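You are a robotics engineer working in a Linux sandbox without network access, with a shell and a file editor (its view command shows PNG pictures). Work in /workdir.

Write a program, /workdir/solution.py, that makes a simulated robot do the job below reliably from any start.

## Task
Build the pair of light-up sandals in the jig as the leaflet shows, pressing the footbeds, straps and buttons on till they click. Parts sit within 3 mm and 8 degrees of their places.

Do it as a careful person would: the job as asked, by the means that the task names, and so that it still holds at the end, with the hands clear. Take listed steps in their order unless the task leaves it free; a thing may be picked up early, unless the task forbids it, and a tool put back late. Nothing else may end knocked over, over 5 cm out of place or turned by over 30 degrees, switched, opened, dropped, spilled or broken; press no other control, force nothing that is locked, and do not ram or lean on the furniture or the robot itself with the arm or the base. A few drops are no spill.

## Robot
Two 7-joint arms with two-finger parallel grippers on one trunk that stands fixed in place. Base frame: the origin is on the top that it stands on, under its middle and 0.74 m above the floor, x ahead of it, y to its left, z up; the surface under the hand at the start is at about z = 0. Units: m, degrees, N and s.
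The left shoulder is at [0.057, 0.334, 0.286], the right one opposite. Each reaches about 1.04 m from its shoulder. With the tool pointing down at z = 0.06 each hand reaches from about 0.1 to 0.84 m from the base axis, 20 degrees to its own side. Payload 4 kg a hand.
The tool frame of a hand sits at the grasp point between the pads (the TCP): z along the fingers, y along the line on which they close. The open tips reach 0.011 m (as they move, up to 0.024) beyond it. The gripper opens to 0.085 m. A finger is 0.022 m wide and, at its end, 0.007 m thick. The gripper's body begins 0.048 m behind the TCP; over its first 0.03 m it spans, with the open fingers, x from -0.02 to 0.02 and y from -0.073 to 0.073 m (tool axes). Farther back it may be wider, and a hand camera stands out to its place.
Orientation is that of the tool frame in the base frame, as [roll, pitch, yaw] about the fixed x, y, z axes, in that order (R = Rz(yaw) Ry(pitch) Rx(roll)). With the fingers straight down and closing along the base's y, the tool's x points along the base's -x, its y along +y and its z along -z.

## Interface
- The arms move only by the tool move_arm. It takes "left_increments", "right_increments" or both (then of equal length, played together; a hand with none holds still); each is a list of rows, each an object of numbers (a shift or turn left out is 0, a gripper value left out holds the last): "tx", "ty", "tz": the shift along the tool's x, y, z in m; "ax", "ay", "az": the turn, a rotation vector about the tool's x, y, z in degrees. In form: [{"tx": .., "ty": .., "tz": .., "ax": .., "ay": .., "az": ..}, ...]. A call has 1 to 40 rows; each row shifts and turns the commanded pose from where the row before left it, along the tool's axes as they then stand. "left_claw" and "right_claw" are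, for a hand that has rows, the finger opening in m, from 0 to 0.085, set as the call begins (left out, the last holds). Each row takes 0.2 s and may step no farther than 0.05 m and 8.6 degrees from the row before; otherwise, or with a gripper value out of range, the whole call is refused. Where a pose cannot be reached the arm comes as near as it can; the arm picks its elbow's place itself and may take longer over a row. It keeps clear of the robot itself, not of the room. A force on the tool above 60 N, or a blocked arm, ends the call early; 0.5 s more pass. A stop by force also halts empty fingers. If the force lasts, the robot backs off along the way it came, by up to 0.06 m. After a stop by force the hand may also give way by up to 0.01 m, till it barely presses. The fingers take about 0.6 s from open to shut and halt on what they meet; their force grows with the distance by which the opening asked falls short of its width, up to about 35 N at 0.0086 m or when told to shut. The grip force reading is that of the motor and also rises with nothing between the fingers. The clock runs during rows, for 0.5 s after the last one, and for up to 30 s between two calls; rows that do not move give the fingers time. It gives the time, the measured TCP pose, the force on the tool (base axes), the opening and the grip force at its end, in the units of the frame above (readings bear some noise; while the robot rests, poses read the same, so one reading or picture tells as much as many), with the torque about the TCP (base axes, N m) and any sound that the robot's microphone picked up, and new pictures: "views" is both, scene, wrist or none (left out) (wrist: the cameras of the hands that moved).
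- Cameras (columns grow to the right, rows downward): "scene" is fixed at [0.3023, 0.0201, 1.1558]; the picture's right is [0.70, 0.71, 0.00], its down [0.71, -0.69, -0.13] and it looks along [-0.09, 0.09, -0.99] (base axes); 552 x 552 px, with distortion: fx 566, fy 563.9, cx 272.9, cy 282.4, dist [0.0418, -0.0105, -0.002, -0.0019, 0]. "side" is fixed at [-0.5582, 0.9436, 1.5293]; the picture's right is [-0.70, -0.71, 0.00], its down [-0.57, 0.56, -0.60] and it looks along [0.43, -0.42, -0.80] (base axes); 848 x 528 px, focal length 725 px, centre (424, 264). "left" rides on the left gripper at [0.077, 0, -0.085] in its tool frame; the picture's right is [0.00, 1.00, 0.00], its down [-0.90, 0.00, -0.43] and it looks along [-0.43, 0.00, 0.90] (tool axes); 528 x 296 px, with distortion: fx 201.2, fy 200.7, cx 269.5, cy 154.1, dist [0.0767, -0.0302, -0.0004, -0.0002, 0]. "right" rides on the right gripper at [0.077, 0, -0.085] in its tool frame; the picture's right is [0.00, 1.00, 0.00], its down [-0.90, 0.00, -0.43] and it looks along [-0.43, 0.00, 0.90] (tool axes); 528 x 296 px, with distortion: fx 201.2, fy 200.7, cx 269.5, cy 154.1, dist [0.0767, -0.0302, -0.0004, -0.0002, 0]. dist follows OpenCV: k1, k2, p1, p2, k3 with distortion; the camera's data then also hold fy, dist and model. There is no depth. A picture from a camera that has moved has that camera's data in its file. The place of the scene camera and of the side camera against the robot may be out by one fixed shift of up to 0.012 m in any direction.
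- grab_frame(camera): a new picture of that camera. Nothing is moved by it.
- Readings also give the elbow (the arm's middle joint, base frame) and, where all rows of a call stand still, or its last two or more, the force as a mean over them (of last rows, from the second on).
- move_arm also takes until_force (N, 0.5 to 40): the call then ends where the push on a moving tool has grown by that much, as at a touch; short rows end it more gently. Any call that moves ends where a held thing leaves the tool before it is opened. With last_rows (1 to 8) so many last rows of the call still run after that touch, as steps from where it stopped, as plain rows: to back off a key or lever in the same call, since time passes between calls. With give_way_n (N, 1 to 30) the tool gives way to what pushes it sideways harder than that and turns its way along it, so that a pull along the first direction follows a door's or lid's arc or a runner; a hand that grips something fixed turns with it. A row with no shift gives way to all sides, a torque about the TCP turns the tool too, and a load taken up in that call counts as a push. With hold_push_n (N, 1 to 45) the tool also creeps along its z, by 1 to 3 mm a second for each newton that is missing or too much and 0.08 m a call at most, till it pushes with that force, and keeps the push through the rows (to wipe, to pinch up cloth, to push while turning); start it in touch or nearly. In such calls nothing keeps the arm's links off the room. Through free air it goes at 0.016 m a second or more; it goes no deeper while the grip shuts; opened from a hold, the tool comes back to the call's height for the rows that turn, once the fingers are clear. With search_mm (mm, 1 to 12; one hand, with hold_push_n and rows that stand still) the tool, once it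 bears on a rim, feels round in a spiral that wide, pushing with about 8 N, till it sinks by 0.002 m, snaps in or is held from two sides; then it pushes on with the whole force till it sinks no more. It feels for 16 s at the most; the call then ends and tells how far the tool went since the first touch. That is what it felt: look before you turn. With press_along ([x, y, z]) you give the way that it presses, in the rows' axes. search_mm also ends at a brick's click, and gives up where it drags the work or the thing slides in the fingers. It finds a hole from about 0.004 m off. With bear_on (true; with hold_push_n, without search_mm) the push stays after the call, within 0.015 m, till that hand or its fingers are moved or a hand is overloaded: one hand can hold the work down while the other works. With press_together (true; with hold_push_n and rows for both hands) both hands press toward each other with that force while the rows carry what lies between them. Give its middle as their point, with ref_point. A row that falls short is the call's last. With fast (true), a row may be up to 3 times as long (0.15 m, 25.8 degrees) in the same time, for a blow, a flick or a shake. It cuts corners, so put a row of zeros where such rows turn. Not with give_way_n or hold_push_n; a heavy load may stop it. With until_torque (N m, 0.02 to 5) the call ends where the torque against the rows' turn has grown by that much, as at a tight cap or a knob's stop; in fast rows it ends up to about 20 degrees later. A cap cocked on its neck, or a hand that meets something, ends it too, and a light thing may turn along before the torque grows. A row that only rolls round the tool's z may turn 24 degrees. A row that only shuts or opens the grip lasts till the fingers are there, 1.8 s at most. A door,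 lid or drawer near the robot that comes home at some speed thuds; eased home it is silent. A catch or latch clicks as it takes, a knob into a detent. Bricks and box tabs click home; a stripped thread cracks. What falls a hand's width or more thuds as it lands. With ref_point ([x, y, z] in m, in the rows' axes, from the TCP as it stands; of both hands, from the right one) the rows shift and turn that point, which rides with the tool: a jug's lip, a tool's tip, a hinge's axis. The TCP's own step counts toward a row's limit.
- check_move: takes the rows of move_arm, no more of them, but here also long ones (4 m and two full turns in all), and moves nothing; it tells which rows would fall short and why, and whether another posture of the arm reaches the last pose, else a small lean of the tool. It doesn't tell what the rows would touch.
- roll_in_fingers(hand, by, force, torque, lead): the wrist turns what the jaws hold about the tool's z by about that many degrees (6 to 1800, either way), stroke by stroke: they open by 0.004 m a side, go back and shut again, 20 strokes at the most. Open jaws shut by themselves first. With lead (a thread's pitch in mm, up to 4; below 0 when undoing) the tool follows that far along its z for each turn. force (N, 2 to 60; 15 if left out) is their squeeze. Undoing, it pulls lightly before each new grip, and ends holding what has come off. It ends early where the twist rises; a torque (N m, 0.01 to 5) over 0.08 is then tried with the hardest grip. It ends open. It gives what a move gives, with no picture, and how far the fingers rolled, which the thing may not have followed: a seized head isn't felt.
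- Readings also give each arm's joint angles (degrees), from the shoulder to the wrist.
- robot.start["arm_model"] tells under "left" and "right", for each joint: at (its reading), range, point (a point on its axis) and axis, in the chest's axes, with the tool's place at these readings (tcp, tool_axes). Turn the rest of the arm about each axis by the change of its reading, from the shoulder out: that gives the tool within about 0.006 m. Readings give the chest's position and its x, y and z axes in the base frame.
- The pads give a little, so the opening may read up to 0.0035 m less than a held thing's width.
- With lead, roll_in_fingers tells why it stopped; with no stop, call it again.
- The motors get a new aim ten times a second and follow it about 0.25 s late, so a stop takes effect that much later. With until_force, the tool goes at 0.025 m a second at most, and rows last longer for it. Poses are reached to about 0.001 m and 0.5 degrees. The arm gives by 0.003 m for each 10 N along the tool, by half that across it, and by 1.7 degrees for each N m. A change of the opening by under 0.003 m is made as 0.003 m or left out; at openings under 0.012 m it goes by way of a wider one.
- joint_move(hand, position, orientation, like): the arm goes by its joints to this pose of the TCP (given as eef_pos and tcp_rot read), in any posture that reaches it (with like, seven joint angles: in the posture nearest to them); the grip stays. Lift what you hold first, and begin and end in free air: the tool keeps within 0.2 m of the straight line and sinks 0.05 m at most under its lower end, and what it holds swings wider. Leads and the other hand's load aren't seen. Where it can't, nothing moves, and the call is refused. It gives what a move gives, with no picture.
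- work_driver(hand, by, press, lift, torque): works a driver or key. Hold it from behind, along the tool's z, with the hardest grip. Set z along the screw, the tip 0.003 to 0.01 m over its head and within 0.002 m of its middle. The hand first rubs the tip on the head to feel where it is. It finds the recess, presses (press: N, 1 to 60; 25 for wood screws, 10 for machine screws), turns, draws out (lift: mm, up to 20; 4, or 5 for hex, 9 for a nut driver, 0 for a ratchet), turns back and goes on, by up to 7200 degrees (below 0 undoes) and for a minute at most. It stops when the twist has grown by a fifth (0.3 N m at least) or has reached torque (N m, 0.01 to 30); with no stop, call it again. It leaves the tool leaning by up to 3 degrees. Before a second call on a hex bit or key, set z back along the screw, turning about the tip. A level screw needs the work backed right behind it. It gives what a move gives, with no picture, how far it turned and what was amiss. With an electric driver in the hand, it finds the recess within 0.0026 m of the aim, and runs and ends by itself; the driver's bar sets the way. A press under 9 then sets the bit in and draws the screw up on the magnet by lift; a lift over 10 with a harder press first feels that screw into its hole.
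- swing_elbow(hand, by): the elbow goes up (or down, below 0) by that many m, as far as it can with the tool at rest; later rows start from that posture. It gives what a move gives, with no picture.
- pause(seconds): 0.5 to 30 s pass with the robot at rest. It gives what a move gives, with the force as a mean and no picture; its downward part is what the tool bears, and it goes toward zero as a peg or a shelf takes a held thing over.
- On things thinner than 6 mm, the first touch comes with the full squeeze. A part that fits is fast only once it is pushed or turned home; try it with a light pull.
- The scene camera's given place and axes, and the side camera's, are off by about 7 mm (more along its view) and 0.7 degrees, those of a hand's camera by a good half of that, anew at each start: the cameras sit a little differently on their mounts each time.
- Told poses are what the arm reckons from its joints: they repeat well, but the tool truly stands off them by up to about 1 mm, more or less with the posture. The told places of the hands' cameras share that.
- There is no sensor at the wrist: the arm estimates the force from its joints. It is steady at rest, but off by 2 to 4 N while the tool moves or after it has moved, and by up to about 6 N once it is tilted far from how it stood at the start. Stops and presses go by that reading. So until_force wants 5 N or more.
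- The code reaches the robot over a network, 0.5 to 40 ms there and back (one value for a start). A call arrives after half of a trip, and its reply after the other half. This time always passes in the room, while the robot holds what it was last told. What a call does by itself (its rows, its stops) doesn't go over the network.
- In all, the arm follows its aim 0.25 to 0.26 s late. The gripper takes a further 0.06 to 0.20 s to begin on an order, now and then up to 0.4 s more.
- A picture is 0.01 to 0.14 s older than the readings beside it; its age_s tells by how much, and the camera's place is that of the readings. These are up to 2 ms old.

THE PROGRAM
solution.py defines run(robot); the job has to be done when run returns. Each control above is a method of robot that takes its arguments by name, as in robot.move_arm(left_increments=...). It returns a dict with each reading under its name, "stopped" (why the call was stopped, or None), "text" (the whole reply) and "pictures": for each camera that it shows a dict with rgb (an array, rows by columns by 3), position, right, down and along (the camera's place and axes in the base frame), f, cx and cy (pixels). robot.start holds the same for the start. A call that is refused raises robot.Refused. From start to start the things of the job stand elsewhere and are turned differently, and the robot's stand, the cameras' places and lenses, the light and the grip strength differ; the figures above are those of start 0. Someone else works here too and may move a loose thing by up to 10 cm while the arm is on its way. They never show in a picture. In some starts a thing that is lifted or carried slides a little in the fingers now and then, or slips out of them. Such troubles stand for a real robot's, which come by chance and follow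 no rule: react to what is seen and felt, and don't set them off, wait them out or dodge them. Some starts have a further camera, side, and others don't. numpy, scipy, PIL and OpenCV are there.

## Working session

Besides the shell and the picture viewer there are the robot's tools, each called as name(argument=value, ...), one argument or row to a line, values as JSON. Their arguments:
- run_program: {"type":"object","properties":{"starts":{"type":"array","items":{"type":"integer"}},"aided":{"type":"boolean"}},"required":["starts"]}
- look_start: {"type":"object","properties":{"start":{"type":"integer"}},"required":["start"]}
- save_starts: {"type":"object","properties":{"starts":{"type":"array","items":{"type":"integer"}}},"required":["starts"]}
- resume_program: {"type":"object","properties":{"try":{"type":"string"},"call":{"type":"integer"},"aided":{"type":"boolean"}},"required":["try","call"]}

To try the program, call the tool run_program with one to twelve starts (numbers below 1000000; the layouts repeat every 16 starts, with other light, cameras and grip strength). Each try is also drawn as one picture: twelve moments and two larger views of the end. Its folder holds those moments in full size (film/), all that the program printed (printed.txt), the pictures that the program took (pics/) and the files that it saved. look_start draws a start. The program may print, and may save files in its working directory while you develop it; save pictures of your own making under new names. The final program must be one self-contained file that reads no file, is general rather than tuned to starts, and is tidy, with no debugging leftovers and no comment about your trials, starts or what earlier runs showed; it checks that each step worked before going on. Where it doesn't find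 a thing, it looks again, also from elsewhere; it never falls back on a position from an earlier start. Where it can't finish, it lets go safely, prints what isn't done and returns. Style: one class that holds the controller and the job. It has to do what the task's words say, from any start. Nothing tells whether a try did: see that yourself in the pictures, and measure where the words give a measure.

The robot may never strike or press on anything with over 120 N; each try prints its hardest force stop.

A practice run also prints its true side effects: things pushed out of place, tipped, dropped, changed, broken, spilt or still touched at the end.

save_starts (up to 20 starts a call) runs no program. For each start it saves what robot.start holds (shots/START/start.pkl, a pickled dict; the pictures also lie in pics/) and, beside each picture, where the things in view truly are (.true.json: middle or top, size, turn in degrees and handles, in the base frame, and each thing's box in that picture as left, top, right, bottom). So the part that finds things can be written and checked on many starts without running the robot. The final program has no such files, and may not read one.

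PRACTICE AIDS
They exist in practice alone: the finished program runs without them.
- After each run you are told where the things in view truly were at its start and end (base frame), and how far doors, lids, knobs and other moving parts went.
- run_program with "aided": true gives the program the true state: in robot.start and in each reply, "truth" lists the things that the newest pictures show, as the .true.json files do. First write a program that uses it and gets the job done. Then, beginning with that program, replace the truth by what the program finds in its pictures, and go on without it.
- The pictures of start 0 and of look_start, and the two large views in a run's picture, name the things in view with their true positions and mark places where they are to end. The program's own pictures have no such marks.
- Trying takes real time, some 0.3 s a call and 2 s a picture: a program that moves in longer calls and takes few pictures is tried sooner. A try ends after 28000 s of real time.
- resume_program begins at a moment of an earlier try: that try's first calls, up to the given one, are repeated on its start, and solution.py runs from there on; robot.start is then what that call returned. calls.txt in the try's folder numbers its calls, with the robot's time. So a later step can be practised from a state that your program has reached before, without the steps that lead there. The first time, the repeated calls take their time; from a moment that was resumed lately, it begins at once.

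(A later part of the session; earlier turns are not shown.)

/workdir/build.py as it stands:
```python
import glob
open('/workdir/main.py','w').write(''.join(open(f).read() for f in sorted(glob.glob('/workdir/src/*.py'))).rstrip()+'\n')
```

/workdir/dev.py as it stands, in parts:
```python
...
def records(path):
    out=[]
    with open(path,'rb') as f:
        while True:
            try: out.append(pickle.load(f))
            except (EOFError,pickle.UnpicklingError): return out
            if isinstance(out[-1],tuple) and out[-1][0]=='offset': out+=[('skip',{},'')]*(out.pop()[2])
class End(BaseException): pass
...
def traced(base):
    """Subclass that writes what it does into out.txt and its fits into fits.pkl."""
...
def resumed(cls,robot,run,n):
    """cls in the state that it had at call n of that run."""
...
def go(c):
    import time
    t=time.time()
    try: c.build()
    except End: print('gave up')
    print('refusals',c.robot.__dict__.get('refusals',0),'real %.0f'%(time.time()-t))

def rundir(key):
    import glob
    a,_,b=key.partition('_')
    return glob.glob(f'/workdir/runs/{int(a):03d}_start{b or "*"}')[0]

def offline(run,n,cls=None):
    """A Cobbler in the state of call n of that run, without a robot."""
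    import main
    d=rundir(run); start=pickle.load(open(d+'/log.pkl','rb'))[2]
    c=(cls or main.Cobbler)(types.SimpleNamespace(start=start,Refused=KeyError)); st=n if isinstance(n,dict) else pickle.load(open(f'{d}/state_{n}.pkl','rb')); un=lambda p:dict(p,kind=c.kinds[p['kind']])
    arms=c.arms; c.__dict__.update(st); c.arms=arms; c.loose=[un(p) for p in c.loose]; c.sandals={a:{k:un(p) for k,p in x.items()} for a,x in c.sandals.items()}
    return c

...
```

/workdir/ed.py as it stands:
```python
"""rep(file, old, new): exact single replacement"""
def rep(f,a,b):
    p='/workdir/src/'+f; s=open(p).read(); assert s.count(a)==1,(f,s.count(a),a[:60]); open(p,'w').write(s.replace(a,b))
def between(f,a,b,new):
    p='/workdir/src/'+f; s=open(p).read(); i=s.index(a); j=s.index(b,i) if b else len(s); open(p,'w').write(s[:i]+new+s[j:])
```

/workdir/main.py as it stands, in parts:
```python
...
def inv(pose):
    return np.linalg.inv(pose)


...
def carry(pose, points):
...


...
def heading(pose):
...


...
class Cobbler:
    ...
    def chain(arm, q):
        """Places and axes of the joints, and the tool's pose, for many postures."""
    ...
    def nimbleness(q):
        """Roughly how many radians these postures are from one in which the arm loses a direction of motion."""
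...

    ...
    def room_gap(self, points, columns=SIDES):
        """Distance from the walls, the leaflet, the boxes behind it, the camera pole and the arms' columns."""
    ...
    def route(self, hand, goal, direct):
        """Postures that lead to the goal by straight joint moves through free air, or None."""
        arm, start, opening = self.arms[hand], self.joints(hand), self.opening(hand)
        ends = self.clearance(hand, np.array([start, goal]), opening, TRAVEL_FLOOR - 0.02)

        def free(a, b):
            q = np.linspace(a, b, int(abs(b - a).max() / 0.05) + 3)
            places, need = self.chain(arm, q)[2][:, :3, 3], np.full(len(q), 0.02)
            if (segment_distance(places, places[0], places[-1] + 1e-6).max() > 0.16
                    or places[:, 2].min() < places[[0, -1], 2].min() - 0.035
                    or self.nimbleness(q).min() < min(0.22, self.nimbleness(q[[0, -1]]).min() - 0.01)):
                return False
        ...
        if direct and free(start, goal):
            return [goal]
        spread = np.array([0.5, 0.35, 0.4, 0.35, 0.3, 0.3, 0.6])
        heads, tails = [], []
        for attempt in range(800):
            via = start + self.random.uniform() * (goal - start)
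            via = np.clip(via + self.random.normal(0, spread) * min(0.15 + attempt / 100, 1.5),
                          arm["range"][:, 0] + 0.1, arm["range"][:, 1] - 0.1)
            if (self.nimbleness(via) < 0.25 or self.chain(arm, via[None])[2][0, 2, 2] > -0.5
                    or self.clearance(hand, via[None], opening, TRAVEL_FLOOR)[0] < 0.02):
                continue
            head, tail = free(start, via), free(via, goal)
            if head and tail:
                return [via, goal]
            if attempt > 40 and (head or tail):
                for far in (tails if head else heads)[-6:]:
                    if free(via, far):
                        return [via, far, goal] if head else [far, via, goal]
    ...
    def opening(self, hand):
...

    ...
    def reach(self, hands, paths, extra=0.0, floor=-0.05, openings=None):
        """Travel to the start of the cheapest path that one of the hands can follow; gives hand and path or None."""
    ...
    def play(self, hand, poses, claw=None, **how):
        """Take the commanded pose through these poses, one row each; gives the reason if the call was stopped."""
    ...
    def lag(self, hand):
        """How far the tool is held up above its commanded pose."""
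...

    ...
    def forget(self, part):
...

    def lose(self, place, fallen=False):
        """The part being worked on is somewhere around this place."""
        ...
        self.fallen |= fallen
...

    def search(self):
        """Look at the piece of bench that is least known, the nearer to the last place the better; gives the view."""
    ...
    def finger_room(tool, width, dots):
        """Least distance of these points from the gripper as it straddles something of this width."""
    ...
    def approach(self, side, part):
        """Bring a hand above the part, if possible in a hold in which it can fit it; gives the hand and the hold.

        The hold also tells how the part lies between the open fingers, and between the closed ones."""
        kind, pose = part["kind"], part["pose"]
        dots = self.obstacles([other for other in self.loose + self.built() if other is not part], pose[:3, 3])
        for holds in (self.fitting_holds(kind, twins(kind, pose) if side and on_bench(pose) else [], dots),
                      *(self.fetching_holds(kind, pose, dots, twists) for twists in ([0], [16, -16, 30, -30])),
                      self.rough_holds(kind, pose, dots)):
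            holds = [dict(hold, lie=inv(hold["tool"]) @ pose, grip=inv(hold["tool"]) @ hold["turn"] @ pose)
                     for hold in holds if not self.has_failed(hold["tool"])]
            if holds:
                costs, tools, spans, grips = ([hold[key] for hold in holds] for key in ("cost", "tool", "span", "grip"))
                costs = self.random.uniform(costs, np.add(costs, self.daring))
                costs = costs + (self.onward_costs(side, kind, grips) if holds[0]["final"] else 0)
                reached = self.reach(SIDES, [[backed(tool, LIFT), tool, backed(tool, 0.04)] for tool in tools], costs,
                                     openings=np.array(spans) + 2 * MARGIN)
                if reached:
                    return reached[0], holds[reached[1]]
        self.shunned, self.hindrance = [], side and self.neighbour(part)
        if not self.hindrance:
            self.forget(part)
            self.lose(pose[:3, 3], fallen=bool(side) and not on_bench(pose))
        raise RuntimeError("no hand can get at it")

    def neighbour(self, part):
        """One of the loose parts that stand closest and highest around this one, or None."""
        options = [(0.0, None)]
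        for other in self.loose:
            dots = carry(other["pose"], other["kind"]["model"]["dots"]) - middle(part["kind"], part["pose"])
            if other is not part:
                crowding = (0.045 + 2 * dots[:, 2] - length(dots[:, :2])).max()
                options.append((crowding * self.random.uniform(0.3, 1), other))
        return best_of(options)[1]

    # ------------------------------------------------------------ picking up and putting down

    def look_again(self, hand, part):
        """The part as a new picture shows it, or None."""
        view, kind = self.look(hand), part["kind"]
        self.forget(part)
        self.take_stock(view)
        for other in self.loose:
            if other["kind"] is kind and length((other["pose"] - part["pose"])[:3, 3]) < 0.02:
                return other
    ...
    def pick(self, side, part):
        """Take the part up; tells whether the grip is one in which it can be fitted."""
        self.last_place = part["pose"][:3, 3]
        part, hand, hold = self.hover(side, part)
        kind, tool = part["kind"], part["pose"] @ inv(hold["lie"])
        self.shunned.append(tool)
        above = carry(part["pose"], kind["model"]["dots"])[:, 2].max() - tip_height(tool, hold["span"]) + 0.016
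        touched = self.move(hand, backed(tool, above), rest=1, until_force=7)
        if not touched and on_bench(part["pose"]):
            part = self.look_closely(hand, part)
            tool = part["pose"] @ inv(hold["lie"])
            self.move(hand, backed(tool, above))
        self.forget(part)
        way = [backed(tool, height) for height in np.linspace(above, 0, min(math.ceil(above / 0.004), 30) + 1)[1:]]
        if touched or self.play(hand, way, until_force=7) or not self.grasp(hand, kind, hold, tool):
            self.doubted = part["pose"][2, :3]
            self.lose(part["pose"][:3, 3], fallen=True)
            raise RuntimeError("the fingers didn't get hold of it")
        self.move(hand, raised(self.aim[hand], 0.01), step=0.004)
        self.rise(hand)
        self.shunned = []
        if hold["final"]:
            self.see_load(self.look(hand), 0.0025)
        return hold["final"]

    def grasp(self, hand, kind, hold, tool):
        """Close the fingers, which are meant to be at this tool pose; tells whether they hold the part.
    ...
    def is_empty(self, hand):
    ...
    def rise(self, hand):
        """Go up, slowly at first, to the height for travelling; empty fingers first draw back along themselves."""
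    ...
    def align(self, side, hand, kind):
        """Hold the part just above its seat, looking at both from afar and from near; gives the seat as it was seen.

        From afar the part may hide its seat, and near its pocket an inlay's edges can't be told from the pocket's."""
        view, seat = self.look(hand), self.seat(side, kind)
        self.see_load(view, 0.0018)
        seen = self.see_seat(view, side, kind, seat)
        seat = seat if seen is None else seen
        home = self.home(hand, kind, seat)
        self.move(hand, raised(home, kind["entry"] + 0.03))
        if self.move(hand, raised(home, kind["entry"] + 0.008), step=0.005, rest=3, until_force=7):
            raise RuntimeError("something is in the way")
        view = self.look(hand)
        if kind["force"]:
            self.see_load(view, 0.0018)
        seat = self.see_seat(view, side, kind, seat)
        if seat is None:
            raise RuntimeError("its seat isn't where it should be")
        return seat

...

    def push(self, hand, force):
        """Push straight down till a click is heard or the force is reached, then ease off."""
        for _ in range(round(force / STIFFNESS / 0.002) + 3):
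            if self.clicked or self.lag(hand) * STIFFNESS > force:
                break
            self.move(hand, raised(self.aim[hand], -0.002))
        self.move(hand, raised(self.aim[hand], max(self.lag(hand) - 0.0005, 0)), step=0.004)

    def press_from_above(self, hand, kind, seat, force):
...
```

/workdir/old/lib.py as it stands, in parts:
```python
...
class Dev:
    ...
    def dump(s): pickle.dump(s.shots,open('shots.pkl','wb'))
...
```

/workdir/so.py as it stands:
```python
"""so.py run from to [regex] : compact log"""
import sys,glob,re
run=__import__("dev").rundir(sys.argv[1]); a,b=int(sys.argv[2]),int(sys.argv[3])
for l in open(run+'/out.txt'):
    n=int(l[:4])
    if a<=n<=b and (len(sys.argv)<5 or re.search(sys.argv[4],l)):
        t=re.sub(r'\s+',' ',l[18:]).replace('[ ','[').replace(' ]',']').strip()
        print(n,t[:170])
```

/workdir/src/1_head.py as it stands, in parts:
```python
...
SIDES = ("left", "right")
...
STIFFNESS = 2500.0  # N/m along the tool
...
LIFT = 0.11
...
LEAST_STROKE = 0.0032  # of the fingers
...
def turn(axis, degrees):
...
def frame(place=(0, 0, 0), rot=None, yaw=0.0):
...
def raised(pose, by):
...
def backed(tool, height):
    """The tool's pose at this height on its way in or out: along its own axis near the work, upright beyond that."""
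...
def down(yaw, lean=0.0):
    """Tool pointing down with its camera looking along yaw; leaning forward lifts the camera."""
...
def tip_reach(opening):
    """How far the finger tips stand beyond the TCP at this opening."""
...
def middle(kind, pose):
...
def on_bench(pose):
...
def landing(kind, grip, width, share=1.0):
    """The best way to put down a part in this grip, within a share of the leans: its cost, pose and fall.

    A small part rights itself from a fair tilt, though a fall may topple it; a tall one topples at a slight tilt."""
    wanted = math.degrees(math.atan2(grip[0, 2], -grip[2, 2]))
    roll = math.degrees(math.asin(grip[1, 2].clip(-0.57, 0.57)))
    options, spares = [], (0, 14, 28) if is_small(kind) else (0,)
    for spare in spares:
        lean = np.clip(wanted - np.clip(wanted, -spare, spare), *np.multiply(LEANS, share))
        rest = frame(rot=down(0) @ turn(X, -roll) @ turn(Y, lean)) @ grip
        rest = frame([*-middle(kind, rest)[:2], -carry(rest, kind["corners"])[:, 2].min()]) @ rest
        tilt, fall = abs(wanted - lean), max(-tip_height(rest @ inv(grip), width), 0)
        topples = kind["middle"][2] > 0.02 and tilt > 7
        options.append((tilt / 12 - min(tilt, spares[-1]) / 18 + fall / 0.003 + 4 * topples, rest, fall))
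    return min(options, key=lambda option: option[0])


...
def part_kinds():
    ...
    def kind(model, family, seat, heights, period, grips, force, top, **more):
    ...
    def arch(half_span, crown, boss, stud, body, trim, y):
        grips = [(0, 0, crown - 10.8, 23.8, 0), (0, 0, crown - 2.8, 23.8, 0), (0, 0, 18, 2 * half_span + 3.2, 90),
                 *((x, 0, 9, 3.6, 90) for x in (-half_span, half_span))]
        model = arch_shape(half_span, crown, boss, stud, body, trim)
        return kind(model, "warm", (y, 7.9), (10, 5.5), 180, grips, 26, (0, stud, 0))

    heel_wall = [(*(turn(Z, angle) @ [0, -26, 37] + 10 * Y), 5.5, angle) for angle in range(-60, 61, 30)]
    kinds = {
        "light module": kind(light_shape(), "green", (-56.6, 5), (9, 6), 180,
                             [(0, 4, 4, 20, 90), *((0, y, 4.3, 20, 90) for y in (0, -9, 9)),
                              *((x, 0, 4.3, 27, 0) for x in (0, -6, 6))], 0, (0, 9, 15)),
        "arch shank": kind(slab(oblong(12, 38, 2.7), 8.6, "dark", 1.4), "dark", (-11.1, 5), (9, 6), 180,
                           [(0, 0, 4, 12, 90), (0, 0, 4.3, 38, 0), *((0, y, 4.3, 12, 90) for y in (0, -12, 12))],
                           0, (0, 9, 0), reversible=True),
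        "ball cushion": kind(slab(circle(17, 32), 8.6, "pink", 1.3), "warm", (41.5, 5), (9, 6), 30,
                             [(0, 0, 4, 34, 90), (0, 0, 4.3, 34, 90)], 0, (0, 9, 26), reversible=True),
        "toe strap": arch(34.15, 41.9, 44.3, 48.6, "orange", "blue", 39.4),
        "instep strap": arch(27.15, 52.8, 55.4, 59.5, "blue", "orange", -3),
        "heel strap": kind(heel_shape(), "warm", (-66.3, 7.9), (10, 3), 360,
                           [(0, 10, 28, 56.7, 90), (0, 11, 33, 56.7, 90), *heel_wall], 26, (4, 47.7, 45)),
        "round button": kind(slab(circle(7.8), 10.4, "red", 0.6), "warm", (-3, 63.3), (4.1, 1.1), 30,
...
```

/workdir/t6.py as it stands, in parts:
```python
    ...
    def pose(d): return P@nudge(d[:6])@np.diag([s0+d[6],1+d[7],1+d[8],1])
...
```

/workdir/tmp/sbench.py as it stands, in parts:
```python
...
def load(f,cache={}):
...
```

```bash
cd /workdir && ./py st.py 29_125 1321 max=30; ls runs/029_start125 | grep -E "approach|study" | tr '\n' ' '; grep -l "no hand can get" runs/0*/out.txt | while read f; do echo $f $(grep -c "no hand can get" $f); done
```

```text
heel strap
1322 > pick [334.7 -489.8] 59 worth 0.2
1328 fit look_closely q0.56 at [334.85 -489.28 -0.] 59.4
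1333 grasp r z47.6 w45.9 g 7.0 {'stops so far': '1, the hardest at 60 N'}
1336 fit see_load q0.60 at [334.97 -489.48 92.58] 59.5
1336 > place
1338 NOTE it slipped out of the fingers
1339 > search
1351 STUDY [1343, 1346, 1348, 1351] [403. -308. 12.] 0.7 [396. -300. 18.] up [-0. 1. -0.] yaw 5
1351 > pick [393.4 -276.6] 5 worth 2.0
1358 grasp r z39.9 w47.6 g 5.5 {'stops so far': '1, the hardest at 60 N'}
1360 > set_aside
1361 DROP way
1364 NOTE it slipped out of the fingers
1365 > search
1377 STUDY [1369, 1372, 1374, 1377] [493. 107. 12.] 0.6 [488. 116. 27.] up [0.6 0.5 0.6] yaw 64
1377 > pick [478.3 132.7] 64 worth 2.0
1377 NOTE no hand can get at it
1378 > search
1390 STUDY [1382, 1385, 1387, 1390] [484. 110. 12.] 0.6 [487. 116. 27.] up [0.6 0.5 0.6] yaw 64
1390 > pick [478.1 132.7] 64 worth 2.0
1390 NOTE no hand can get at it
1391 > search
1403 STUDY [1395, 1398, 1400, 1403] [492. 106. 12.] 0.6 [488. 116. 27.] up [0.6 0.5 0.6] yaw 64
1403 > pick [478.2 132.6] 64 worth 2.0
1403 NOTE no hand can get at it
1404 > search
1416 STUDY [1408, 1411, 1413, 1416] [492. 110. 12.] 0.6 [488. 116. 27.] up [0.6 0.5 0.6] yaw 64
1416 > pick [478.4 132.7] 64 worth 2.0
1416 NOTE no hand can get at it
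1417 > search
approach_1377.pkl approach_1390.pkl approach_1403.pkl approach_1416.pkl approach_1430.pkl approach_1444.pkl approach_1494.pkl study_1015.pkl study_1102.pkl study_1183.pkl study_1351.pkl study_1377.pkl study_1390.pkl study_1403.pkl study_1416.pkl study_1430.pkl study_1444.pkl study_233.pkl study_267.pkl study_298.pkl study_324.pkl study_356.pkl study_423.pkl study_523.pkl study_655.pkl study_737.pkl study_767.pkl study_799.pkl study_830.pkl study_859.pkl study_890.pkl study_919.pkl study_955.pkl study_983.pkl runs/016_start0/out.txt 10
runs/017_start11/out.txt 1
runs/017_start12/out.txt 9
runs/017_start14/out.txt 11
runs/017_start17/out.txt 10
runs/017_start8/out.txt 1
runs/019_start26/out.txt 7
runs/019_start28/out.txt 11
runs/019_start33/out.txt 10
runs/019_start39/out.txt 1
runs/020_start42/out.txt 2
runs/020_start45/out.txt 6
runs/020_start49/out.txt 9
runs/025_start47/out.txt 6
runs/025_start50/out.txt 4
runs/025_start51/out.txt 9
runs/025_start52/out.txt 2
runs/025_start54/out.txt 14
runs/025_start56/out.txt 2
runs/025_start58/out.txt 2
runs/025_start61/out.txt 3
runs/025_start65/out.txt 11
runs/027_start109/out.txt 1
runs/027_start97/out.txt 1
runs/029_start124/out.txt 3
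runs/029_start125/out.txt 9
runs/029_start130/out.txt 4
runs/029_start131/out.txt 8
```

```bash
cd /workdir && ./py st.py 29_128 911 max=14 show='NOTE|DROP|> pick|> place|travel|drop' | cut -c1-140; ./py - <<'E'
import dev,numpy as np
from main import *
c=dev.offline('29_128',911); print(c.jig[:3,3],heading(c.jig)); print(c.leaflet[:3,3])
E
```

```text
instep strap
912 > pick [-23.8 -197.2] 114 worth 0.5
912 > travel left [-23.8 -197.2 175.8] yaw 114 lean 0
921 grasp l z67.0 w16.4 g 15.7
924 > place
924 > travel left [132.3 -127.5 185.2] yaw 166 lean 0
925 DROP way
926 drop l z185.5 w28.1 g 0.1 {'heard': 'thud'}
927 drop l z185.5 w12.8 g 0.1 {'heard': 'thud, thud, thud'}
928 NOTE it slipped out of the fingers
930 > travel left [126.5 -98.3 196.2] yaw -120 lean 0
932 > travel left [65.2 76.2 125.9] yaw -150 lean 15
935 > travel right [19.9 102.4 125.9] yaw -90 lean 15
935 > travel left [445.1 329.9 660.] yaw -0 lean 50
940 > travel right [-6.2 95.4 125.9] yaw -60 lean 15
[0.28 0.17 0.  ] -90.11993830636695
[0.53 0.17 0.  ]
```

```bash
cd /workdir && cat > tmp/edges.py <<'E'
import dev,glob,numpy as np,pickle,re
from main import *
out=[]
for d in sorted(glob.glob('/workdir/runs/027_*')):
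    key='27_'+d.split('start')[1]; n=max(int(re.search(r'state_(\d+)',f)[1]) for f in glob.glob(d+'/state_*.pkl'))
    c=dev.offline(key,n); L=dev.records(d+'/log.pkl'); last=L[0][2]
    for i,(nm,kw,o) in enumerate(L):
        if isinstance(o,str) or 'left_eef_pos' not in o: continue
        if nm=='joint_move':
            h=kw['hand']
            if last[h+'_finger_force']>1.5 and last[h+'_gripper_width']>0.002:
                q=np.radians(np.linspace(last[h+'_joint angles'],o[h+'_joint angles'],30)); P=carry(inv(c.jig),c.chain(c.arms[h],q)[2][:,:3,3])
                e=np.minimum.reduce([P[:,0]+0.615,P[:,1]+0.36]); 
                out.append((key,i,e.min(),e[[0,-1]].min(),P[:,2].max(),o['time']-last['time']))
        last=o
a=np.array([o[2:] for o in out]); print(len(a)); print(np.percentile(a,[0,1,5,25,50,75,95,100],axis=0).round(3))
for o in out:
    if o[2]<0.1 and o[2]<o[3]-0.01 or o[4]>0.3: print(o[:2],np.round(o[2:],3))
E
./py tmp/edges.py
```

```text
481
[[-0.18 -0.18  0.14  1.  ]
 [ 0.06  0.06  0.14  1.3 ]
 [ 0.1   0.1   0.14  1.7 ]
 [ 0.26  0.26  0.14  2.6 ]
 [ 0.35  0.35  0.16  3.9 ]
 [ 0.39  0.39  0.18  5.3 ]
 [ 0.44  0.44  0.25  8.  ]
 [ 0.55  0.55  0.34 12.1 ]]
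('27_105', 712) [0.51 0.51 0.33 4.  ]
('27_105', 713) [0.21 0.21 0.33 4.  ]
('27_105', 835) [0.41 0.41 0.31 3.3 ]
('27_105', 836) [0.32 0.32 0.31 2.3 ]
('27_108', 117) [0.26 0.26 0.3  5.9 ]
('27_108', 118) [0.3 0.3 0.3 3.9]
('27_109', 235) [-0.18 -0.18  0.32  5.4 ]
('27_109', 236) [-0.18 -0.18  0.32  4.1 ]
('27_97', 729) [0.3  0.3  0.34 5.8 ]
('27_97', 730) [0.45 0.45 0.34 6.1 ]
('27_98', 355) [0.08 0.12 0.17 6.6 ]
('27_99', 208) [0.35 0.35 0.3  4.6 ]
```

```bash
cd /workdir && cp main.py old/main_029.py && cat > tmp/e.py <<'E'
from ed import *
# 1 arch that would roll back
rep('1_head.py','''    A small part rights itself from a fair tilt, though a fall may topple it; a tall one topples at a slight tilt."""''',
'''    A small part rights itself from a fair tilt, though a fall may topple it. A tall one topples at a slight tilt, and
    an arch that is stood on one foot rolls right over."""''')
rep('1_head.py','''        topples = kind["middle"][2] > 0.02 and tilt > 7
        options.append((tilt / 12 - min(tilt, spares[-1]) / 18 + fall / 0.003 + 4 * topples, rest, fall))''',
'''        risk = 4 * (kind["middle"][2] > 0.02 and tilt > 7) + 7 * ("rolls" in kind and abs(rest[2, 0]) > 0.57)
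        options.append((tilt / 12 - min(tilt, spares[-1]) / 18 + fall / 0.003 + risk, rest, fall))''')
rep('1_head.py','''(10, 5.5), 180, grips, 26, (0, stud, 0))''','''(10, 5.5), 180, grips, 26, (0, stud, 0), rolls=True)''')
# shank grip
rep('1_head.py','''[(0, 0, 4, 12, 90), (0, 0, 4.3, 38, 0)''','''[(0, 0, 3.3, 12, 90), (0, 0, 4.3, 38, 0)''')
# doubted
rep('6_pick.py','''        if touched or self.play(hand, way, until_force=7) or not self.grasp(hand, kind, hold, tool):
            self.doubted = part["pose"][2, :3]
''','''        touched = touched or self.play(hand, way, until_force=7)
        if touched or not self.grasp(hand, kind, hold, tool):
            self.doubted = part["pose"][2, :3] * bool(touched or not (self.is_empty(hand) and hold["final"]))
''')
# push
between('7_place.py','    def push(self, hand, force):','        self.move(hand, raised(self.aim[hand], max(self.lag','''    def push(self, hand, force):
        """Push straight down till a click is heard or both the lag and the reading tell this force; then ease off."""
        idle = self.reading[hand + "_contact_force"][2] - self.lag(hand) * STIFFNESS
        for _ in range(round(force / STIFFNESS / 0.001) + 2):
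            if self.clicked or min(self.lag(hand) * STIFFNESS, self.reading[hand + "_contact_force"][2] - idle) > force:
                break
            self.move(hand, raised(self.aim[hand], -0.002))
''')
rep('7_place.py','''        if kind["force"]:
            self.push(hand, kind["force"])
        else:
            self.straddle = self.held["width"] + LEAST_STROKE
''','''        if kind["force"]:
            self.held = None
            self.push(hand, kind["force"])
        else:
            self.straddle = self.held["width"] + LEAST_STROKE
''')
# route over the bench
rep('3_motion.py','''        """Postures that lead to the goal by straight joint moves through free air, or None."""''',
'''        """Postures that lead to the goal by straight joint moves through free air, or None.

        Where there is a choice, a load is kept over the bench."""''')
rep('3_motion.py','''            if (self.nimbleness(via) < 0.25 or self.chain(arm, via[None])[2][0, 2, 2] > -0.5
                    or self.clearance''','''            tool = inv(self.jig) @ self.chain(arm, via[None])[2][0]
            astray = self.held and attempt < 500 and (abs(tool[0, 3]) > 0.52 or tool[1, 3] < -0.26)
            if (astray or self.nimbleness(via) < 0.25 or tool[2, 2] > -0.5
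                    or self.clearance''')
# drag
rep('6_pick.py','''        if not self.hindrance:
            self.forget(part)
            self.lose(pose[:3, 3], fallen=bool(side) and not on_bench(pose))
        raise RuntimeError("no hand can get at it")
''','''        if not self.hindrance:
            stuck = bool(side and self.daring)
            self.forget(part)
            self.lose(pose[:3, 3], fallen=stuck or bool(side) and not on_bench(pose))
            if stuck:
                self.drag(part, dots)
        raise RuntimeError("no hand can get at it")

    def drag(self, part, dots):
        """Put shut finger tips on a part that can't be gripped, and draw it a little way toward open ground."""
        own, paths, costs = carry(part["pose"], part["kind"]["model"]["dots"]), [], []
        for spot in self.random.choice(own[own[:, 2] >= np.percentile(own[:, 2], 70)], 300):
            yaw, bearing, lean = self.random.uniform((0, 0, -25), (360, 360, 40))
            tool, way = frame(spot, down(yaw, lean)) @ frame(-tip_reach(0) * Z), frame(turn(Z, bearing) @ X * 0.025)
            if min(self.finger_room(pose, 0, dots) for pose in (backed(tool, 0.03), tool, way @ tool)) > 0.001:
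                paths.append([backed(tool, LIFT), tool, way @ tool])
                costs.append(abs(lean) / 30 - 200 * np.diff(self.room_gap(np.array([spot, carry(way, spot)])))[0])
        reached = paths and self.reach(SIDES, paths, np.array(costs), openings=np.zeros(len(paths)))
        if reached:
            hand, (_, tool, end) = reached[0], paths[reached[1]]
            self.move(hand, backed(tool, 0.04), claw=0, rest=3)
            self.move(hand, backed(tool, -0.004), step=0.003, until_force=6)
            self.move(hand, end @ inv(tool) @ raised(self.aim[hand], -0.002), step=0.003, until_force=10)
''')
E
./py tmp/e.py && python3 build.py && cat > tmp/h2.py <<'E'
import sys,pickle,dev,main,numpy as np,time
from main import *
class Stop(BaseException): pass
class C(Cobbler):
    def travel(s,hand,tool,q):
        way=s.route(hand,q,True); print('travel',hand,tool[:3,3].round(3),tool[:3,2].round(2),'y',tool[:3,1].round(2),way is not None); return way is not None
    def move(s,hand,goal=None,**k): print('move',None if goal is None else goal[:3,3].round(3),k)
for key in sys.argv[1:]:
    run,n=key.split(':'); A=pickle.load(open(f'{dev.rundir(run)}/approach_{n}.pkl','rb'))
    c=dev.offline(run,A['st'],C); c.daring=1.0; c.active=None
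    part=[p for p in c.loose if p.get('this')][0]; print(key,part['kind']['name'],middle(part['kind'],part['pose']).round(3),part['pose'][2,:3].round(2),'leaflet',c.leaflet[:3,3].round(3))
    t=time.time()
    try: h,hold=c.approach(A['side'],part); print('HOLD',hold['width'])
    except RuntimeError as e: print(e,'hindrance',c.hindrance and c.hindrance['kind']['name'])
    print('%.1f s'%(time.time()-t))
E
./py tmp/h2.py 29_125:1377 29_131:342; ls runs/029*/approach_* runs/027*/approach_*
```

```text
29_125:1377 heel strap [0.49 0.12 0.03] [0.6  0.53 0.6 ] leaflet [ 0.51 -0.05 -0.  ]
travel left [0.5  0.12 0.19] [ 0.01  0.01 -1.  ] y [-0.44  0.9   0.  ] True
move [0.5  0.12 0.12] {'claw': 0, 'rest': 3}
move [0.5  0.12 0.08] {'step': 0.003, 'until_force': 6}
move [0.42 0.33 0.66] {'step': 0.003, 'until_force': 10}
no hand can get at it hindrance None
0.9 s
29_131:342 arch shank [ 0.21 -0.03  0.02] [0.   0.01 1.  ] leaflet [ 0.46 -0.12  0.  ]
travel right [ 0.22 -0.03  0.16] [-0.    0.01 -1.  ] y [-0.97 -0.24  0.  ] True
move [ 0.22 -0.03  0.09] {'claw': 0, 'rest': 3}
move [ 0.22 -0.03  0.05] {'step': 0.003, 'until_force': 6}
move [ 0.19 -0.03  0.13] {'step': 0.003, 'until_force': 10}
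no hand can get at it hindrance None
2.5 s
runs/027_start109/approach_441.pkl
runs/027_start97/approach_408.pkl
runs/029_start124/approach_238.pkl
runs/029_start124/approach_260.pkl
runs/029_start125/approach_1377.pkl
runs/029_start125/approach_1390.pkl
runs/029_start125/approach_1403.pkl
runs/029_start125/approach_1416.pkl
runs/029_start125/approach_1430.pkl
runs/029_start125/approach_1444.pkl
runs/029_start125/approach_1494.pkl
runs/029_start130/approach_210.pkl
runs/029_start130/approach_211.pkl
runs/029_start130/approach_212.pkl
runs/029_start131/approach_342.pkl
runs/029_start131/approach_365.pkl
runs/029_start131/approach_388.pkl
runs/029_start131/approach_410.pkl
runs/029_start131/approach_432.pkl
runs/029_start131/approach_454.pkl
runs/029_start131/approach_475.pkl
```

```bash
cd /workdir && cat > tmp/e.py <<'E'
from ed import *
rep('6_pick.py','''            self.move(hand, backed(tool, 0.04), claw=0, rest=3)
            self.move(hand, backed(tool, -0.004), step=0.003, until_force=6)
            self.move(hand, end @ inv(tool) @ raised(self.aim[hand], -0.002), step=0.003, until_force=10)
''','''            self.move(hand, claw=0, rest=3)
            self.move(hand, backed(tool, -0.004), step=0.003, until_force=6)
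            self.move(hand, end @ inv(tool) @ raised(self.aim[hand], -0.002), step=0.003, until_force=10)
            self.rise(hand)
''')
rep('6_pick.py','''paths.append([backed(tool, LIFT), tool, way @ tool])''','''paths.append([tool @ frame(-LIFT * Z), tool, way @ tool])''')
rep('6_pick.py','''for pose in (backed(tool, 0.03), tool, way @ tool)) > 0.001:''','''for pose in (backed(tool, 0.04), tool, way @ tool)) > 0.001:''')
E
./py tmp/e.py && python3 build.py && ./py - <<'E'
import pickle,dev
for run,n,f in(('29_125',1377,'approach'),('29_131',342,'approach'),('29_127',750,'study')):
    d=dev.rundir(run); st=pickle.load(open(f'{d}/{f}_{n}.pkl','rb'))['st']
    for p in st['loose']: p.pop('this',None)
    pickle.dump(st,open(f'{d}/state_{n}.pkl','wb'))
E
cat > solution.py <<'E'
import sys,os,re; sys.path.insert(0,'/workdir')
from main import *
import dev
W={125:('29_125',1377),131:('29_131',342),127:('29_127',750),128:('29_128',1044)}
class C(dev.traced(Cobbler)):
    patience=16
    def install(s,side,kind):
        s.aim={h:s.tool(h) for h in SIDES}
        super().install(side,kind); print('fitted',side,kind['name'],s.robot.n); raise dev.End()
def run(robot):
    dev.go(dev.resumed(C,robot,*W[int(re.search(r'start(\d+)',os.getcwd())[1])]))
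E
grep -n "" runs/029_start131/calls.txt | sed -n 338,346p | cut -c1-150; python3 so.py 29_131 338 344 | cut -c1-120
```

```text
338:338 713.4 s move_arm
339:339 715.7 s move_arm
340:340 716.4 s move_arm
341:341 717.1 s move_arm
342:342 719.2 s move_arm
343:343 723.9 s move_arm
344:344 725.7 s move_arm
345:345 727.8 s joint_move
346:346 727.8 s grab_frame
338 press_from_above r z83.8 err [-0.07 -0.08 0.07] F [-0.7, -1.5, 1.4] w0.0 g 18.1
339 press_from_above r z50.4 err [0.03 0.02 2.67] F [-2.2, -2.1, 7.5] w0.0 g 17.6
340 push r z50.0 err [0.03 0.02 4.27] F [-2.5, -3.0, 12.4] w0.0 g 23.3
341 push r z50.8 err [0.03 -0.08 1.3] F [-1.8, -2.4, 4.2] w0.0 g 17.8
342 rise r z133.1 err [-0.17 -0.48 0.55] F [0.1, -0.4, 0.7] w0.0 g 18.2
342 > pick [214.8 -26.67] 90 worth 2.00
342 NOTE arch shank for the left sandal: no hand can get at it
343 let_go r z132.9 err [-0.17 -0.48 0.35] F [0.1, -0.4, 0.7] w18.0 g 0.1
343 > search
344 vantage r z132.9 err [-0.17 -0.48 0.35] F [0.1, -0.4, 0.7] w85.2 g 0.0
344 > travel right [224.83 -47.82 195.82] yaw -30 lean 0
```

```bash
cd /workdir && sed -i 's/        s.aim={h:s.tool(h) for h in SIDES}/        s.reading=s.robot.pause(seconds=0.5); s.aim={h:s.tool(h) for h in SIDES}/' solution.py && cat solution.py && ls runs | grep 029
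```

```text
import sys,os,re; sys.path.insert(0,'/workdir')
from main import *
import dev
W={125:('29_125',1377),131:('29_131',342),127:('29_127',750),128:('29_128',1044)}
class C(dev.traced(Cobbler)):
    patience=16
    def install(s,side,kind):
        s.reading=s.robot.pause(seconds=0.5); s.aim={h:s.tool(h) for h in SIDES}
        super().install(side,kind); print('fitted',side,kind['name'],s.robot.n); raise dev.End()
def run(robot):
    dev.go(dev.resumed(C,robot,*W[int(re.search(r'start(\d+)',os.getcwd())[1])]))
029_start124
029_start125
029_start126
029_start127
029_start128
029_start130
029_start131
029_start133
```

resume_program(
  try="029_start131",
  call=342,
  aided=true,
)

```text
start 131: the program ran to its end; ended at 1726 s after 406 calls; force stops 0; side effects: none; picture: runs/030_start131/film.png
truly, at the start (base frame, m): left outsole middle [0.22, 0.098, 0.009], turned -91.0 degrees; light module middle [0.343, 0.029, 0.004], turned -167.0 degrees; arch shank middle [0.079, 0.256, 0.004], turned -124.0 degrees; ball cushion middle [0.457, 0.208, 0.004], turned -83.0 degrees; right outsole middle [0.274, -0.233, 0.009], turned -87.0 degrees; light module middle [-0.029, -0.453, 0.004], turned -149.0 degrees; ball cushion middle [0.084, -0.454, 0.004], turned -155.0 degrees; left footbed middle [0.25, -0.356, 0.005], turned -65.0 degrees; toe strap middle [0.152, 0.465, 0.025], turned -31.0 degrees; flower button middle [0.428, 0.327, 0.005], turned -178.0 degrees; instep strap middle [-0.055, 0.159, 0.03], turned 126.0 degrees; round button middle [0.235, 0.3, 0.005], turned -81.0 degrees; heel strap middle [-0.067, 0.339, 0.023], turned -169.0 degrees; right footbed middle [0.26, 0.23, 0.005], turned -102.0 degrees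; toe strap middle [0.155, -0.622, 0.025], turned 86.0 degrees; flower button middle [0.378, -0.39, 0.005], turned 150.0 degrees
truly, at the end (base frame, m): left outsole middle [0.227, -0.027, 0.019], turned -90.0 degrees; light module middle [0.171, -0.026, 0.019], turned 89.0 degrees; arch shank middle [0.216, -0.027, 0.021], turned -90.0 degrees; ball cushion middle [0.457, 0.208, 0.004], turned -83.0 degrees; right outsole middle [0.226, -0.133, 0.019], turned -90.0 degrees; light module middle [0.17, -0.133, 0.019], turned 90.0 degrees; arch shank middle [0.215, -0.541, 0.004], turned -110.0 degrees; ball cushion middle [0.084, -0.454, 0.004], turned -155.0 degrees; left footbed middle [0.25, -0.356, 0.005], turned -65.0 degrees; toe strap middle [0.152, 0.465, 0.025], turned -31.0 degrees; flower button middle [0.428, 0.327, 0.005], turned -178.0 degrees; instep strap middle [-0.055, 0.159, 0.03], turned 126.0 degrees; round button middle [0.235, 0.3, 0.005], turned -81.0 degrees; heel strap middle [-0.067, 0.339, 0.023], turned -169.0 degrees; right footbed middle [0.26, 0.23, 0.005], turned -102.0 degrees; toe strap middle [0.155, -0.622, 0.025], turned 86.0 degrees
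[732 s] #352 arch shank for the left sandal: no hand can get at it
[784 s] #376 arch shank for the left sandal: no hand can get at it
[845 s] #398 arch shank for the left sandal: no hand can get at it
[889 s] #421 arch shank for the left sandal: no hand can get at it
[936 s] #444 arch shank for the left sandal: no hand can get at it
[1001 s] #467 arch shank for the left sandal: no hand can get at it
[1059 s] #491 arch shank for the left sandal: no hand can get at it
[1117 s] #513 arch shank for the left sandal: no hand can get at it
[1175 s] #536 arch shank for the left sandal: no hand can get at it
[1254 s] #565 arch shank for the left sandal: no hand can get at it
[1320 s] #589 arch shank for the left sandal: no hand can get at it
[1394 s] #618 arch shank for the left sandal: no hand can get at it
[1450 s] #641 arch shank for the left sandal: no hand can get at it
[1523 s] #669 arch shank for the left sandal: no hand can get at it
[1599 s] #697 arch shank for the left sandal: no hand can get at it
[1673 s] #725 arch shank for the left sandal: no hand can get at it
[1726 s] #748 arch shank for the left sandal: no hand can get at it
gave up
refusals 0 real 995
```

```bash
cd /workdir; grep -E "drag|STUDY|NOTE" runs/030_start131/out.txt | cut -c1-190 | sed -n 1,70p; ./py - <<'E'
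import dev
L=dev.records(dev.rundir('30_131')+'/log.pkl'); last=None
for i,(n,k,o) in enumerate(L):
    if isinstance(o,str): continue
    for t in o.get('truth') or []:
        if 'shank' in t['name'] and abs(t['centre'][0]-0.215)<0.03 and abs(t['centre'][1])<0.1:
            key=(tuple(t['centre']),t['tilt'],round(t['yaw']))
            if key!=last: print(i,key); last=key
E
```

```text
 352  732.3 r  17    NOTE arch shank for the left sandal: no hand can get at it
 368  764.8 r  43    STUDY [359, 362, 365, 368] [212. -23.  12.] 0.76 [215. -28.  22.] up [ 0.83 -0.02  0.56] yaw 93
 376  784.2 r  63    NOTE arch shank for the left sandal: no hand can get at it
 392  828.4 r 100    STUDY [383, 386, 389, 392] [218. -22.  12.] 0.76 [215. -27.  21.] up [-0.22  0.01  0.98] yaw 90
 398  845.0 r 118    NOTE arch shank for the left sandal: no hand can get at it
 413  871.8 r 144    STUDY [404, 407, 410, 413] [217. -29.  12.] 0.84 [215. -27.  22.] up [-0. -0.  1.] yaw 90
 421  889.0 r 166    NOTE arch shank for the left sandal: no hand can get at it
 436  916.1 r 194    STUDY [427, 430, 433, 436] [214. -21.  12.] 0.78 [214. -26.  21.] up [-0.  0.  1.] yaw 89
 444  935.9 r 218    NOTE arch shank for the left sandal: no hand can get at it
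 459  981.0 r 252    STUDY [450, 453, 456, 459] [218. -24.  12.] 0.78 [215. -26.  21.] up [0.59 0.01 0.8 ] yaw -90
 467 1000.6 r 271    NOTE arch shank for the left sandal: no hand can get at it
 483 1039.5 r 302    STUDY [474, 477, 480, 483] [215. -20.  12.] 0.80 [214. -26.  21.] up [-0. -0.  1.] yaw 90
 491 1059.4 r 324    NOTE arch shank for the left sandal: no hand can get at it
 506 1100.3 r 355    STUDY [497, 500, 503, 506] [218. -26.  12.] 0.74 [216. -25.  20.] up [ 0.95 -0.03  0.32] yaw -83
 513 1117.4 r 373    NOTE arch shank for the left sandal: no hand can get at it
 528 1155.7 r 404    STUDY [519, 522, 525, 528] [216. -28.  12.] 0.74 [217. -23.  19.] up [ 0.86 -0.07  0.51] yaw -81
 536 1175.3 r 426    NOTE arch shank for the left sandal: no hand can get at it
 552 1208.2 r 453    STUDY [543, 546, 549, 552] [213. -27.  12.] 0.78 [215. -27.  22.] up [0.83 0.   0.56] yaw 90
 562 1240.7 r 483      drag r z159.8 err [ 0.23 -0.01 -0.27] F [-0.8, -1.4, 0.9] w0.0 g 25.2 
 563 1249.2 r 490      drag r z51.6 err [0. 0. 0.] F [-0.8, -2.4, 1.8] w0.0 g 23.2 {'stopped': "stopped in row 39 (right hand): the force on the tool changed by as much as was asked; the com
 564 1251.5 r 496      drag r z50.8 err [-0.18  0.06  1.2 ] F [-2.5, -2.0, 6.2] w0.0 g 22.7 
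 565 1253.6 r 500    NOTE arch shank for the left sandal: no hand can get at it
 581 1297.8 r 543    STUDY [572, 575, 578, 581] [215. -20.  12.] 0.78 [215. -27.  21.] up [ 0.83 -0.03  0.55] yaw 95
 589 1319.9 r 568    NOTE arch shank for the left sandal: no hand can get at it
 605 1352.3 r 597    STUDY [596, 599, 602, 605] [213. -27.  12.] 0.76 [215. -27.  22.] up [ 0.79 -0.    0.62] yaw 90
 615 1381.3 r 626      drag r z160.0 err [ 0.15  0.58 -0.52] F [-0.8, -2.1, 1.8] w0.0 g 25.8 
 616 1389.7 r 631      drag r z51.2 err [0. 0. 0.] F [-0.7, -0.4, 2.0] w0.0 g 25.8 {'stopped': "stopped in row 39 (right hand): the force on the tool changed by as much as was asked; the com
 617 1392.0 r 635      drag r z49.6 err [-1.07 -1.39  0.4 ] F [-0.5, -1.5, 1.5] w0.0 g 26.0 
 618 1394.1 r 637    NOTE arch shank for the left sandal: no hand can get at it
 633 1426.3 r 667    STUDY [625, 628, 631, 633] [215. -20.  12.] 0.77 [215. -26.  21.] up [-0. -0.  1.] yaw 90
 641 1449.7 r 698    NOTE arch shank for the left sandal: no hand can get at it
 656 1477.5 r 732    STUDY [647, 650, 653, 656] [211. -24.  12.] 0.80 [215. -26.  22.] up [0. 0. 1.] yaw -90
 666 1510.2 r 766      drag l z160.0 err [ 0.15 -0.11 -0.21] F [1.4, 0.5, -1.0] w0.0 g 25.7 
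 667 1518.7 r 773      drag l z51.2 err [0. 0. 0.] F [-0.1, 0.5, 0.3] w0.0 g 23.0 {'stopped': "stopped in row 39 (left hand): the force on the tool changed by as much as was asked; the comma
 668 1521.0 r 777      drag l z50.8 err [-0.44  0.4   1.6 ] F [-1.3, 1.3, 5.3] w0.0 g 22.8 
 669 1523.1 r 780    NOTE arch shank for the left sandal: no hand can get at it
 684 1546.5 r 810    STUDY [675, 678, 681, 684] [213. -22.  12.] 0.81 [215. -26.  22.] up [-0. -0.  1.] yaw 90
 694 1586.0 r 849      drag l z160.0 err [-0.24 -0.08 -0.03] F [1.5, 0.8, -3.0] w0.0 g 25.2 
 695 1594.4 r 855      drag l z51.4 err [0. 0. 0.] F [1.4, 0.2, 0.0] w0.0 g 25.4 {'stopped': "stopped in row 39 (left hand): the force on the tool changed by as much as was asked; the comman
 696 1596.7 r 861      drag l z50.9 err [-0.31  1.15  1.5 ] F [-2.1, 0.6, 4.8] w0.0 g 25.4 
 697 1598.8 r 864    NOTE arch shank for the left sandal: no hand can get at it
 712 1624.4 r 897    STUDY [703, 706, 709, 712] [212. -26.  12.] 0.77 [215. -27.  22.] up [-0.   -0.1   0.99] yaw 89
 722 1659.8 r 930      drag r z160.6 err [-0.21 -0.09 -0.28] F [-0.1, -1.6, 1.2] w0.0 g 26.6 
 723 1668.3 r 936      drag r z51.1 err [0. 0. 0.] F [-1.4, -1.4, 2.6] w0.0 g 26.2 {'stopped': "stopped in row 39 (right hand): the force on the tool changed by as much as was asked; the com
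 724 1670.7 r 940      drag r z48.7 err [-0.46 -0.32 -0.4 ] F [-0.3, -1.5, 1.8] w0.0 g 26.4 
 725 1672.8 r 942    NOTE arch shank for the left sandal: no hand can get at it
 741 1705.3 r 974    STUDY [732, 735, 738, 741] [214. -28.  12.] 0.79 [215. -26.  21.] up [-0.  0.  1.] yaw 92
 748 1726.3 r 995    NOTE arch shank for the left sandal: no hand can get at it
343 ((0.215, -0.027, 0.021), 54, -90)
347 ((0.215, -0.027, 0.021), 56, -90)
349 ((0.215, -0.027, 0.02), 56, -90)
351 ((0.215, -0.027, 0.021), 57, -90)
352 ((0.215, -0.027, 0.021), 54, -90)
371 ((0.215, -0.027, 0.021), 55, -90)
372 ((0.216, -0.027, 0.021), 56, -90)
373 ((0.216, -0.027, 0.02), 57, -90)
374 ((0.215, -0.027, 0.02), 56, -90)
375 ((0.215, -0.027, 0.021), 56, -90)
376 ((0.215, -0.027, 0.021), 54, -90)
395 ((0.215, -0.027, 0.021), 53, -90)
396 ((0.215, -0.027, 0.02), 52, -90)
397 ((0.216, -0.027, 0.021), 54, -90)
416 ((0.215, -0.027, 0.021), 53, -90)
418 ((0.215, -0.027, 0.02), 52, -90)
419 ((0.215, -0.028, 0.02), 51, -90)
420 ((0.215, -0.027, 0.021), 54, -90)
439 ((0.215, -0.027, 0.021), 55, -90)
440 ((0.216, -0.027, 0.021), 57, -90)
441 ((0.216, -0.027, 0.02), 56, -90)
442 ((0.216, -0.027, 0.02), 57, -90)
443 ((0.216, -0.027, 0.021), 55, -90)
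444 ((0.216, -0.027, 0.021), 54, -90)
462 ((0.216, -0.027, 0.021), 55, -90)
463 ((0.216, -0.027, 0.021), 56, -90)
464 ((0.216, -0.027, 0.02), 56, -90)
466 ((0.216, -0.027, 0.021), 56, -90)
467 ((0.216, -0.027, 0.021), 54, -90)
486 ((0.216, -0.027, 0.021), 56, -90)
487 ((0.216, -0.027, 0.021), 57, -90)
488 ((0.216, -0.027, 0.02), 56, -90)
490 ((0.216, -0.027, 0.021), 57, -90)
491 ((0.216, -0.027, 0.021), 54, -90)
509 ((0.216, -0.027, 0.021), 55, -90)
510 ((0.216, -0.027, 0.021), 56, -90)
511 ((0.216, -0.027, 0.02), 55, -90)
512 ((0.216, -0.027, 0.021), 55, -90)
513 ((0.216, -0.027, 0.021), 54, -90)
531 ((0.216, -0.027, 0.021), 55, -90)
532 ((0.216, -0.027, 0.021), 56, -90)
533 ((0.216, -0.027, 0.02), 56, -90)
535 ((0.216, -0.027, 0.021), 56, -90)
536 ((0.216, -0.027, 0.021), 54, -90)
555 ((0.216, -0.027, 0.021), 55, -90)
556 ((0.216, -0.027, 0.021), 56, -90)
557 ((0.216, -0.027, 0.02), 56, -90)
559 ((0.216, -0.027, 0.021), 56, -90)
560 ((0.216, -0.027, 0.021), 54, -90)
565 ((0.216, -0.027, 0.021), 54, -91)
584 ((0.216, -0.027, 0.021), 55, -90)
585 ((0.216, -0.027, 0.021), 56, -90)
586 ((0.216, -0.027, 0.02), 56, -90)
588 ((0.216, -0.027, 0.021), 56, -90)
589 ((0.216, -0.027, 0.021), 54, -90)
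608 ((0.216, -0.027, 0.021), 55, -90)
609 ((0.216, -0.026, 0.021), 56, -90)
610 ((0.216, -0.026, 0.02), 56, -90)
612 ((0.216, -0.026, 0.021), 56, -90)
613 ((0.216, -0.027, 0.021), 54, -90)
636 ((0.216, -0.027, 0.021), 53, -90)
637 ((0.216, -0.027, 0.021), 52, -90)
639 ((0.216, -0.027, 0.021), 53, -90)
640 ((0.216, -0.027, 0.021), 54, -90)
659 ((0.216, -0.027, 0.021), 52, -90)
661 ((0.216, -0.027, 0.02), 52, -90)
662 ((0.216, -0.027, 0.02), 50, -90)
663 ((0.216, -0.027, 0.021), 53, -90)
664 ((0.216, -0.027, 0.021), 54, -90)
667 ((0.216, -0.027, 0.021), 52, -90)
668 ((0.216, -0.027, 0.021), 54, -89)
669 ((0.216, -0.027, 0.021), 54, -90)
687 ((0.216, -0.027, 0.021), 53, -90)
688 ((0.216, -0.027, 0.021), 52, -90)
690 ((0.216, -0.027, 0.02), 51, -90)
691 ((0.216, -0.027, 0.021), 53, -90)
692 ((0.216, -0.027, 0.021), 54, -90)
696 ((0.216, -0.027, 0.021), 54, -87)
697 ((0.216, -0.027, 0.021), 54, -90)
715 ((0.216, -0.027, 0.021), 55, -89)
716 ((0.216, -0.027, 0.021), 56, -89)
717 ((0.216, -0.027, 0.02), 56, -89)
718 ((0.216, -0.027, 0.02), 56, -90)
719 ((0.216, -0.027, 0.021), 56, -89)
720 ((0.216, -0.027, 0.021), 54, -90)
723 ((0.216, -0.027, 0.021), 55, -90)
724 ((0.216, -0.027, 0.021), 54, -90)
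745 ((0.216, -0.027, 0.021), 56, -89)
746 ((0.216, -0.027, 0.02), 56, -89)
747 ((0.216, -0.027, 0.021), 53, -89)
748 ((0.216, -0.027, 0.021), 54, -90)
```

```bash
cd /workdir && cp solution.py wrap_resume.py && cat > solution.py <<'E'
import sys,os,re; sys.path.insert(0,'/workdir')
from main import *
import dev
class C(dev.traced(Cobbler)):
    def show(s,w):
        r=s.robot.move_arm(right_increments=[{}],views='scene') if 0 else s.reading
        print(w,'z %.1f w %.1f g %.1f'%(s.tool('right')[2,3]*1e3,s.opening('right')*1e3,s.reading['right_finger_force']),[(t['centre'],t['tilt'],t['yaw']) for t in s.reading.get('truth') or [] if 'shank' in t['name'] and abs(t['centre'][1])<0.2])
    def install(s,side,kind):
        s.reading=s.robot.pause(seconds=0.5); s.aim={h:s.tool(h) for h in SIDES}
        seat=s.seat(side,kind); h='right'
        for width,ang,lift in((0.038,0,0.0008),(0.038,0,0.0003),(0.038,0,-0.0005),(0.012,90,0.0003)):
            tools=[seat@frame([0,0,0.009+lift+tip_reach(width)],down(y+ang)) for y in(0,180)]
            r=s.reach([h],[[raised(t,0.08),t] for t in tools]); t=tools[r[1]]
            s.move(h,claw=width+0.006,rest=3); s.move(h,raised(t,0.01)); s.move(h,t,step=0.003,rest=2); s.show('down')
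            s.move(h,claw=width-0.012,rest=4); s.show('shut')
            s.move(h,raised(t,0.012),step=0.003,rest=1); s.show('up')
            if s.reading['right_finger_force']>3: break
            s.rise(h)
        raise dev.End()
def run(robot):
    dev.go(dev.resumed(C,robot,'29_131',342))
E
```

```text
(no output)
```

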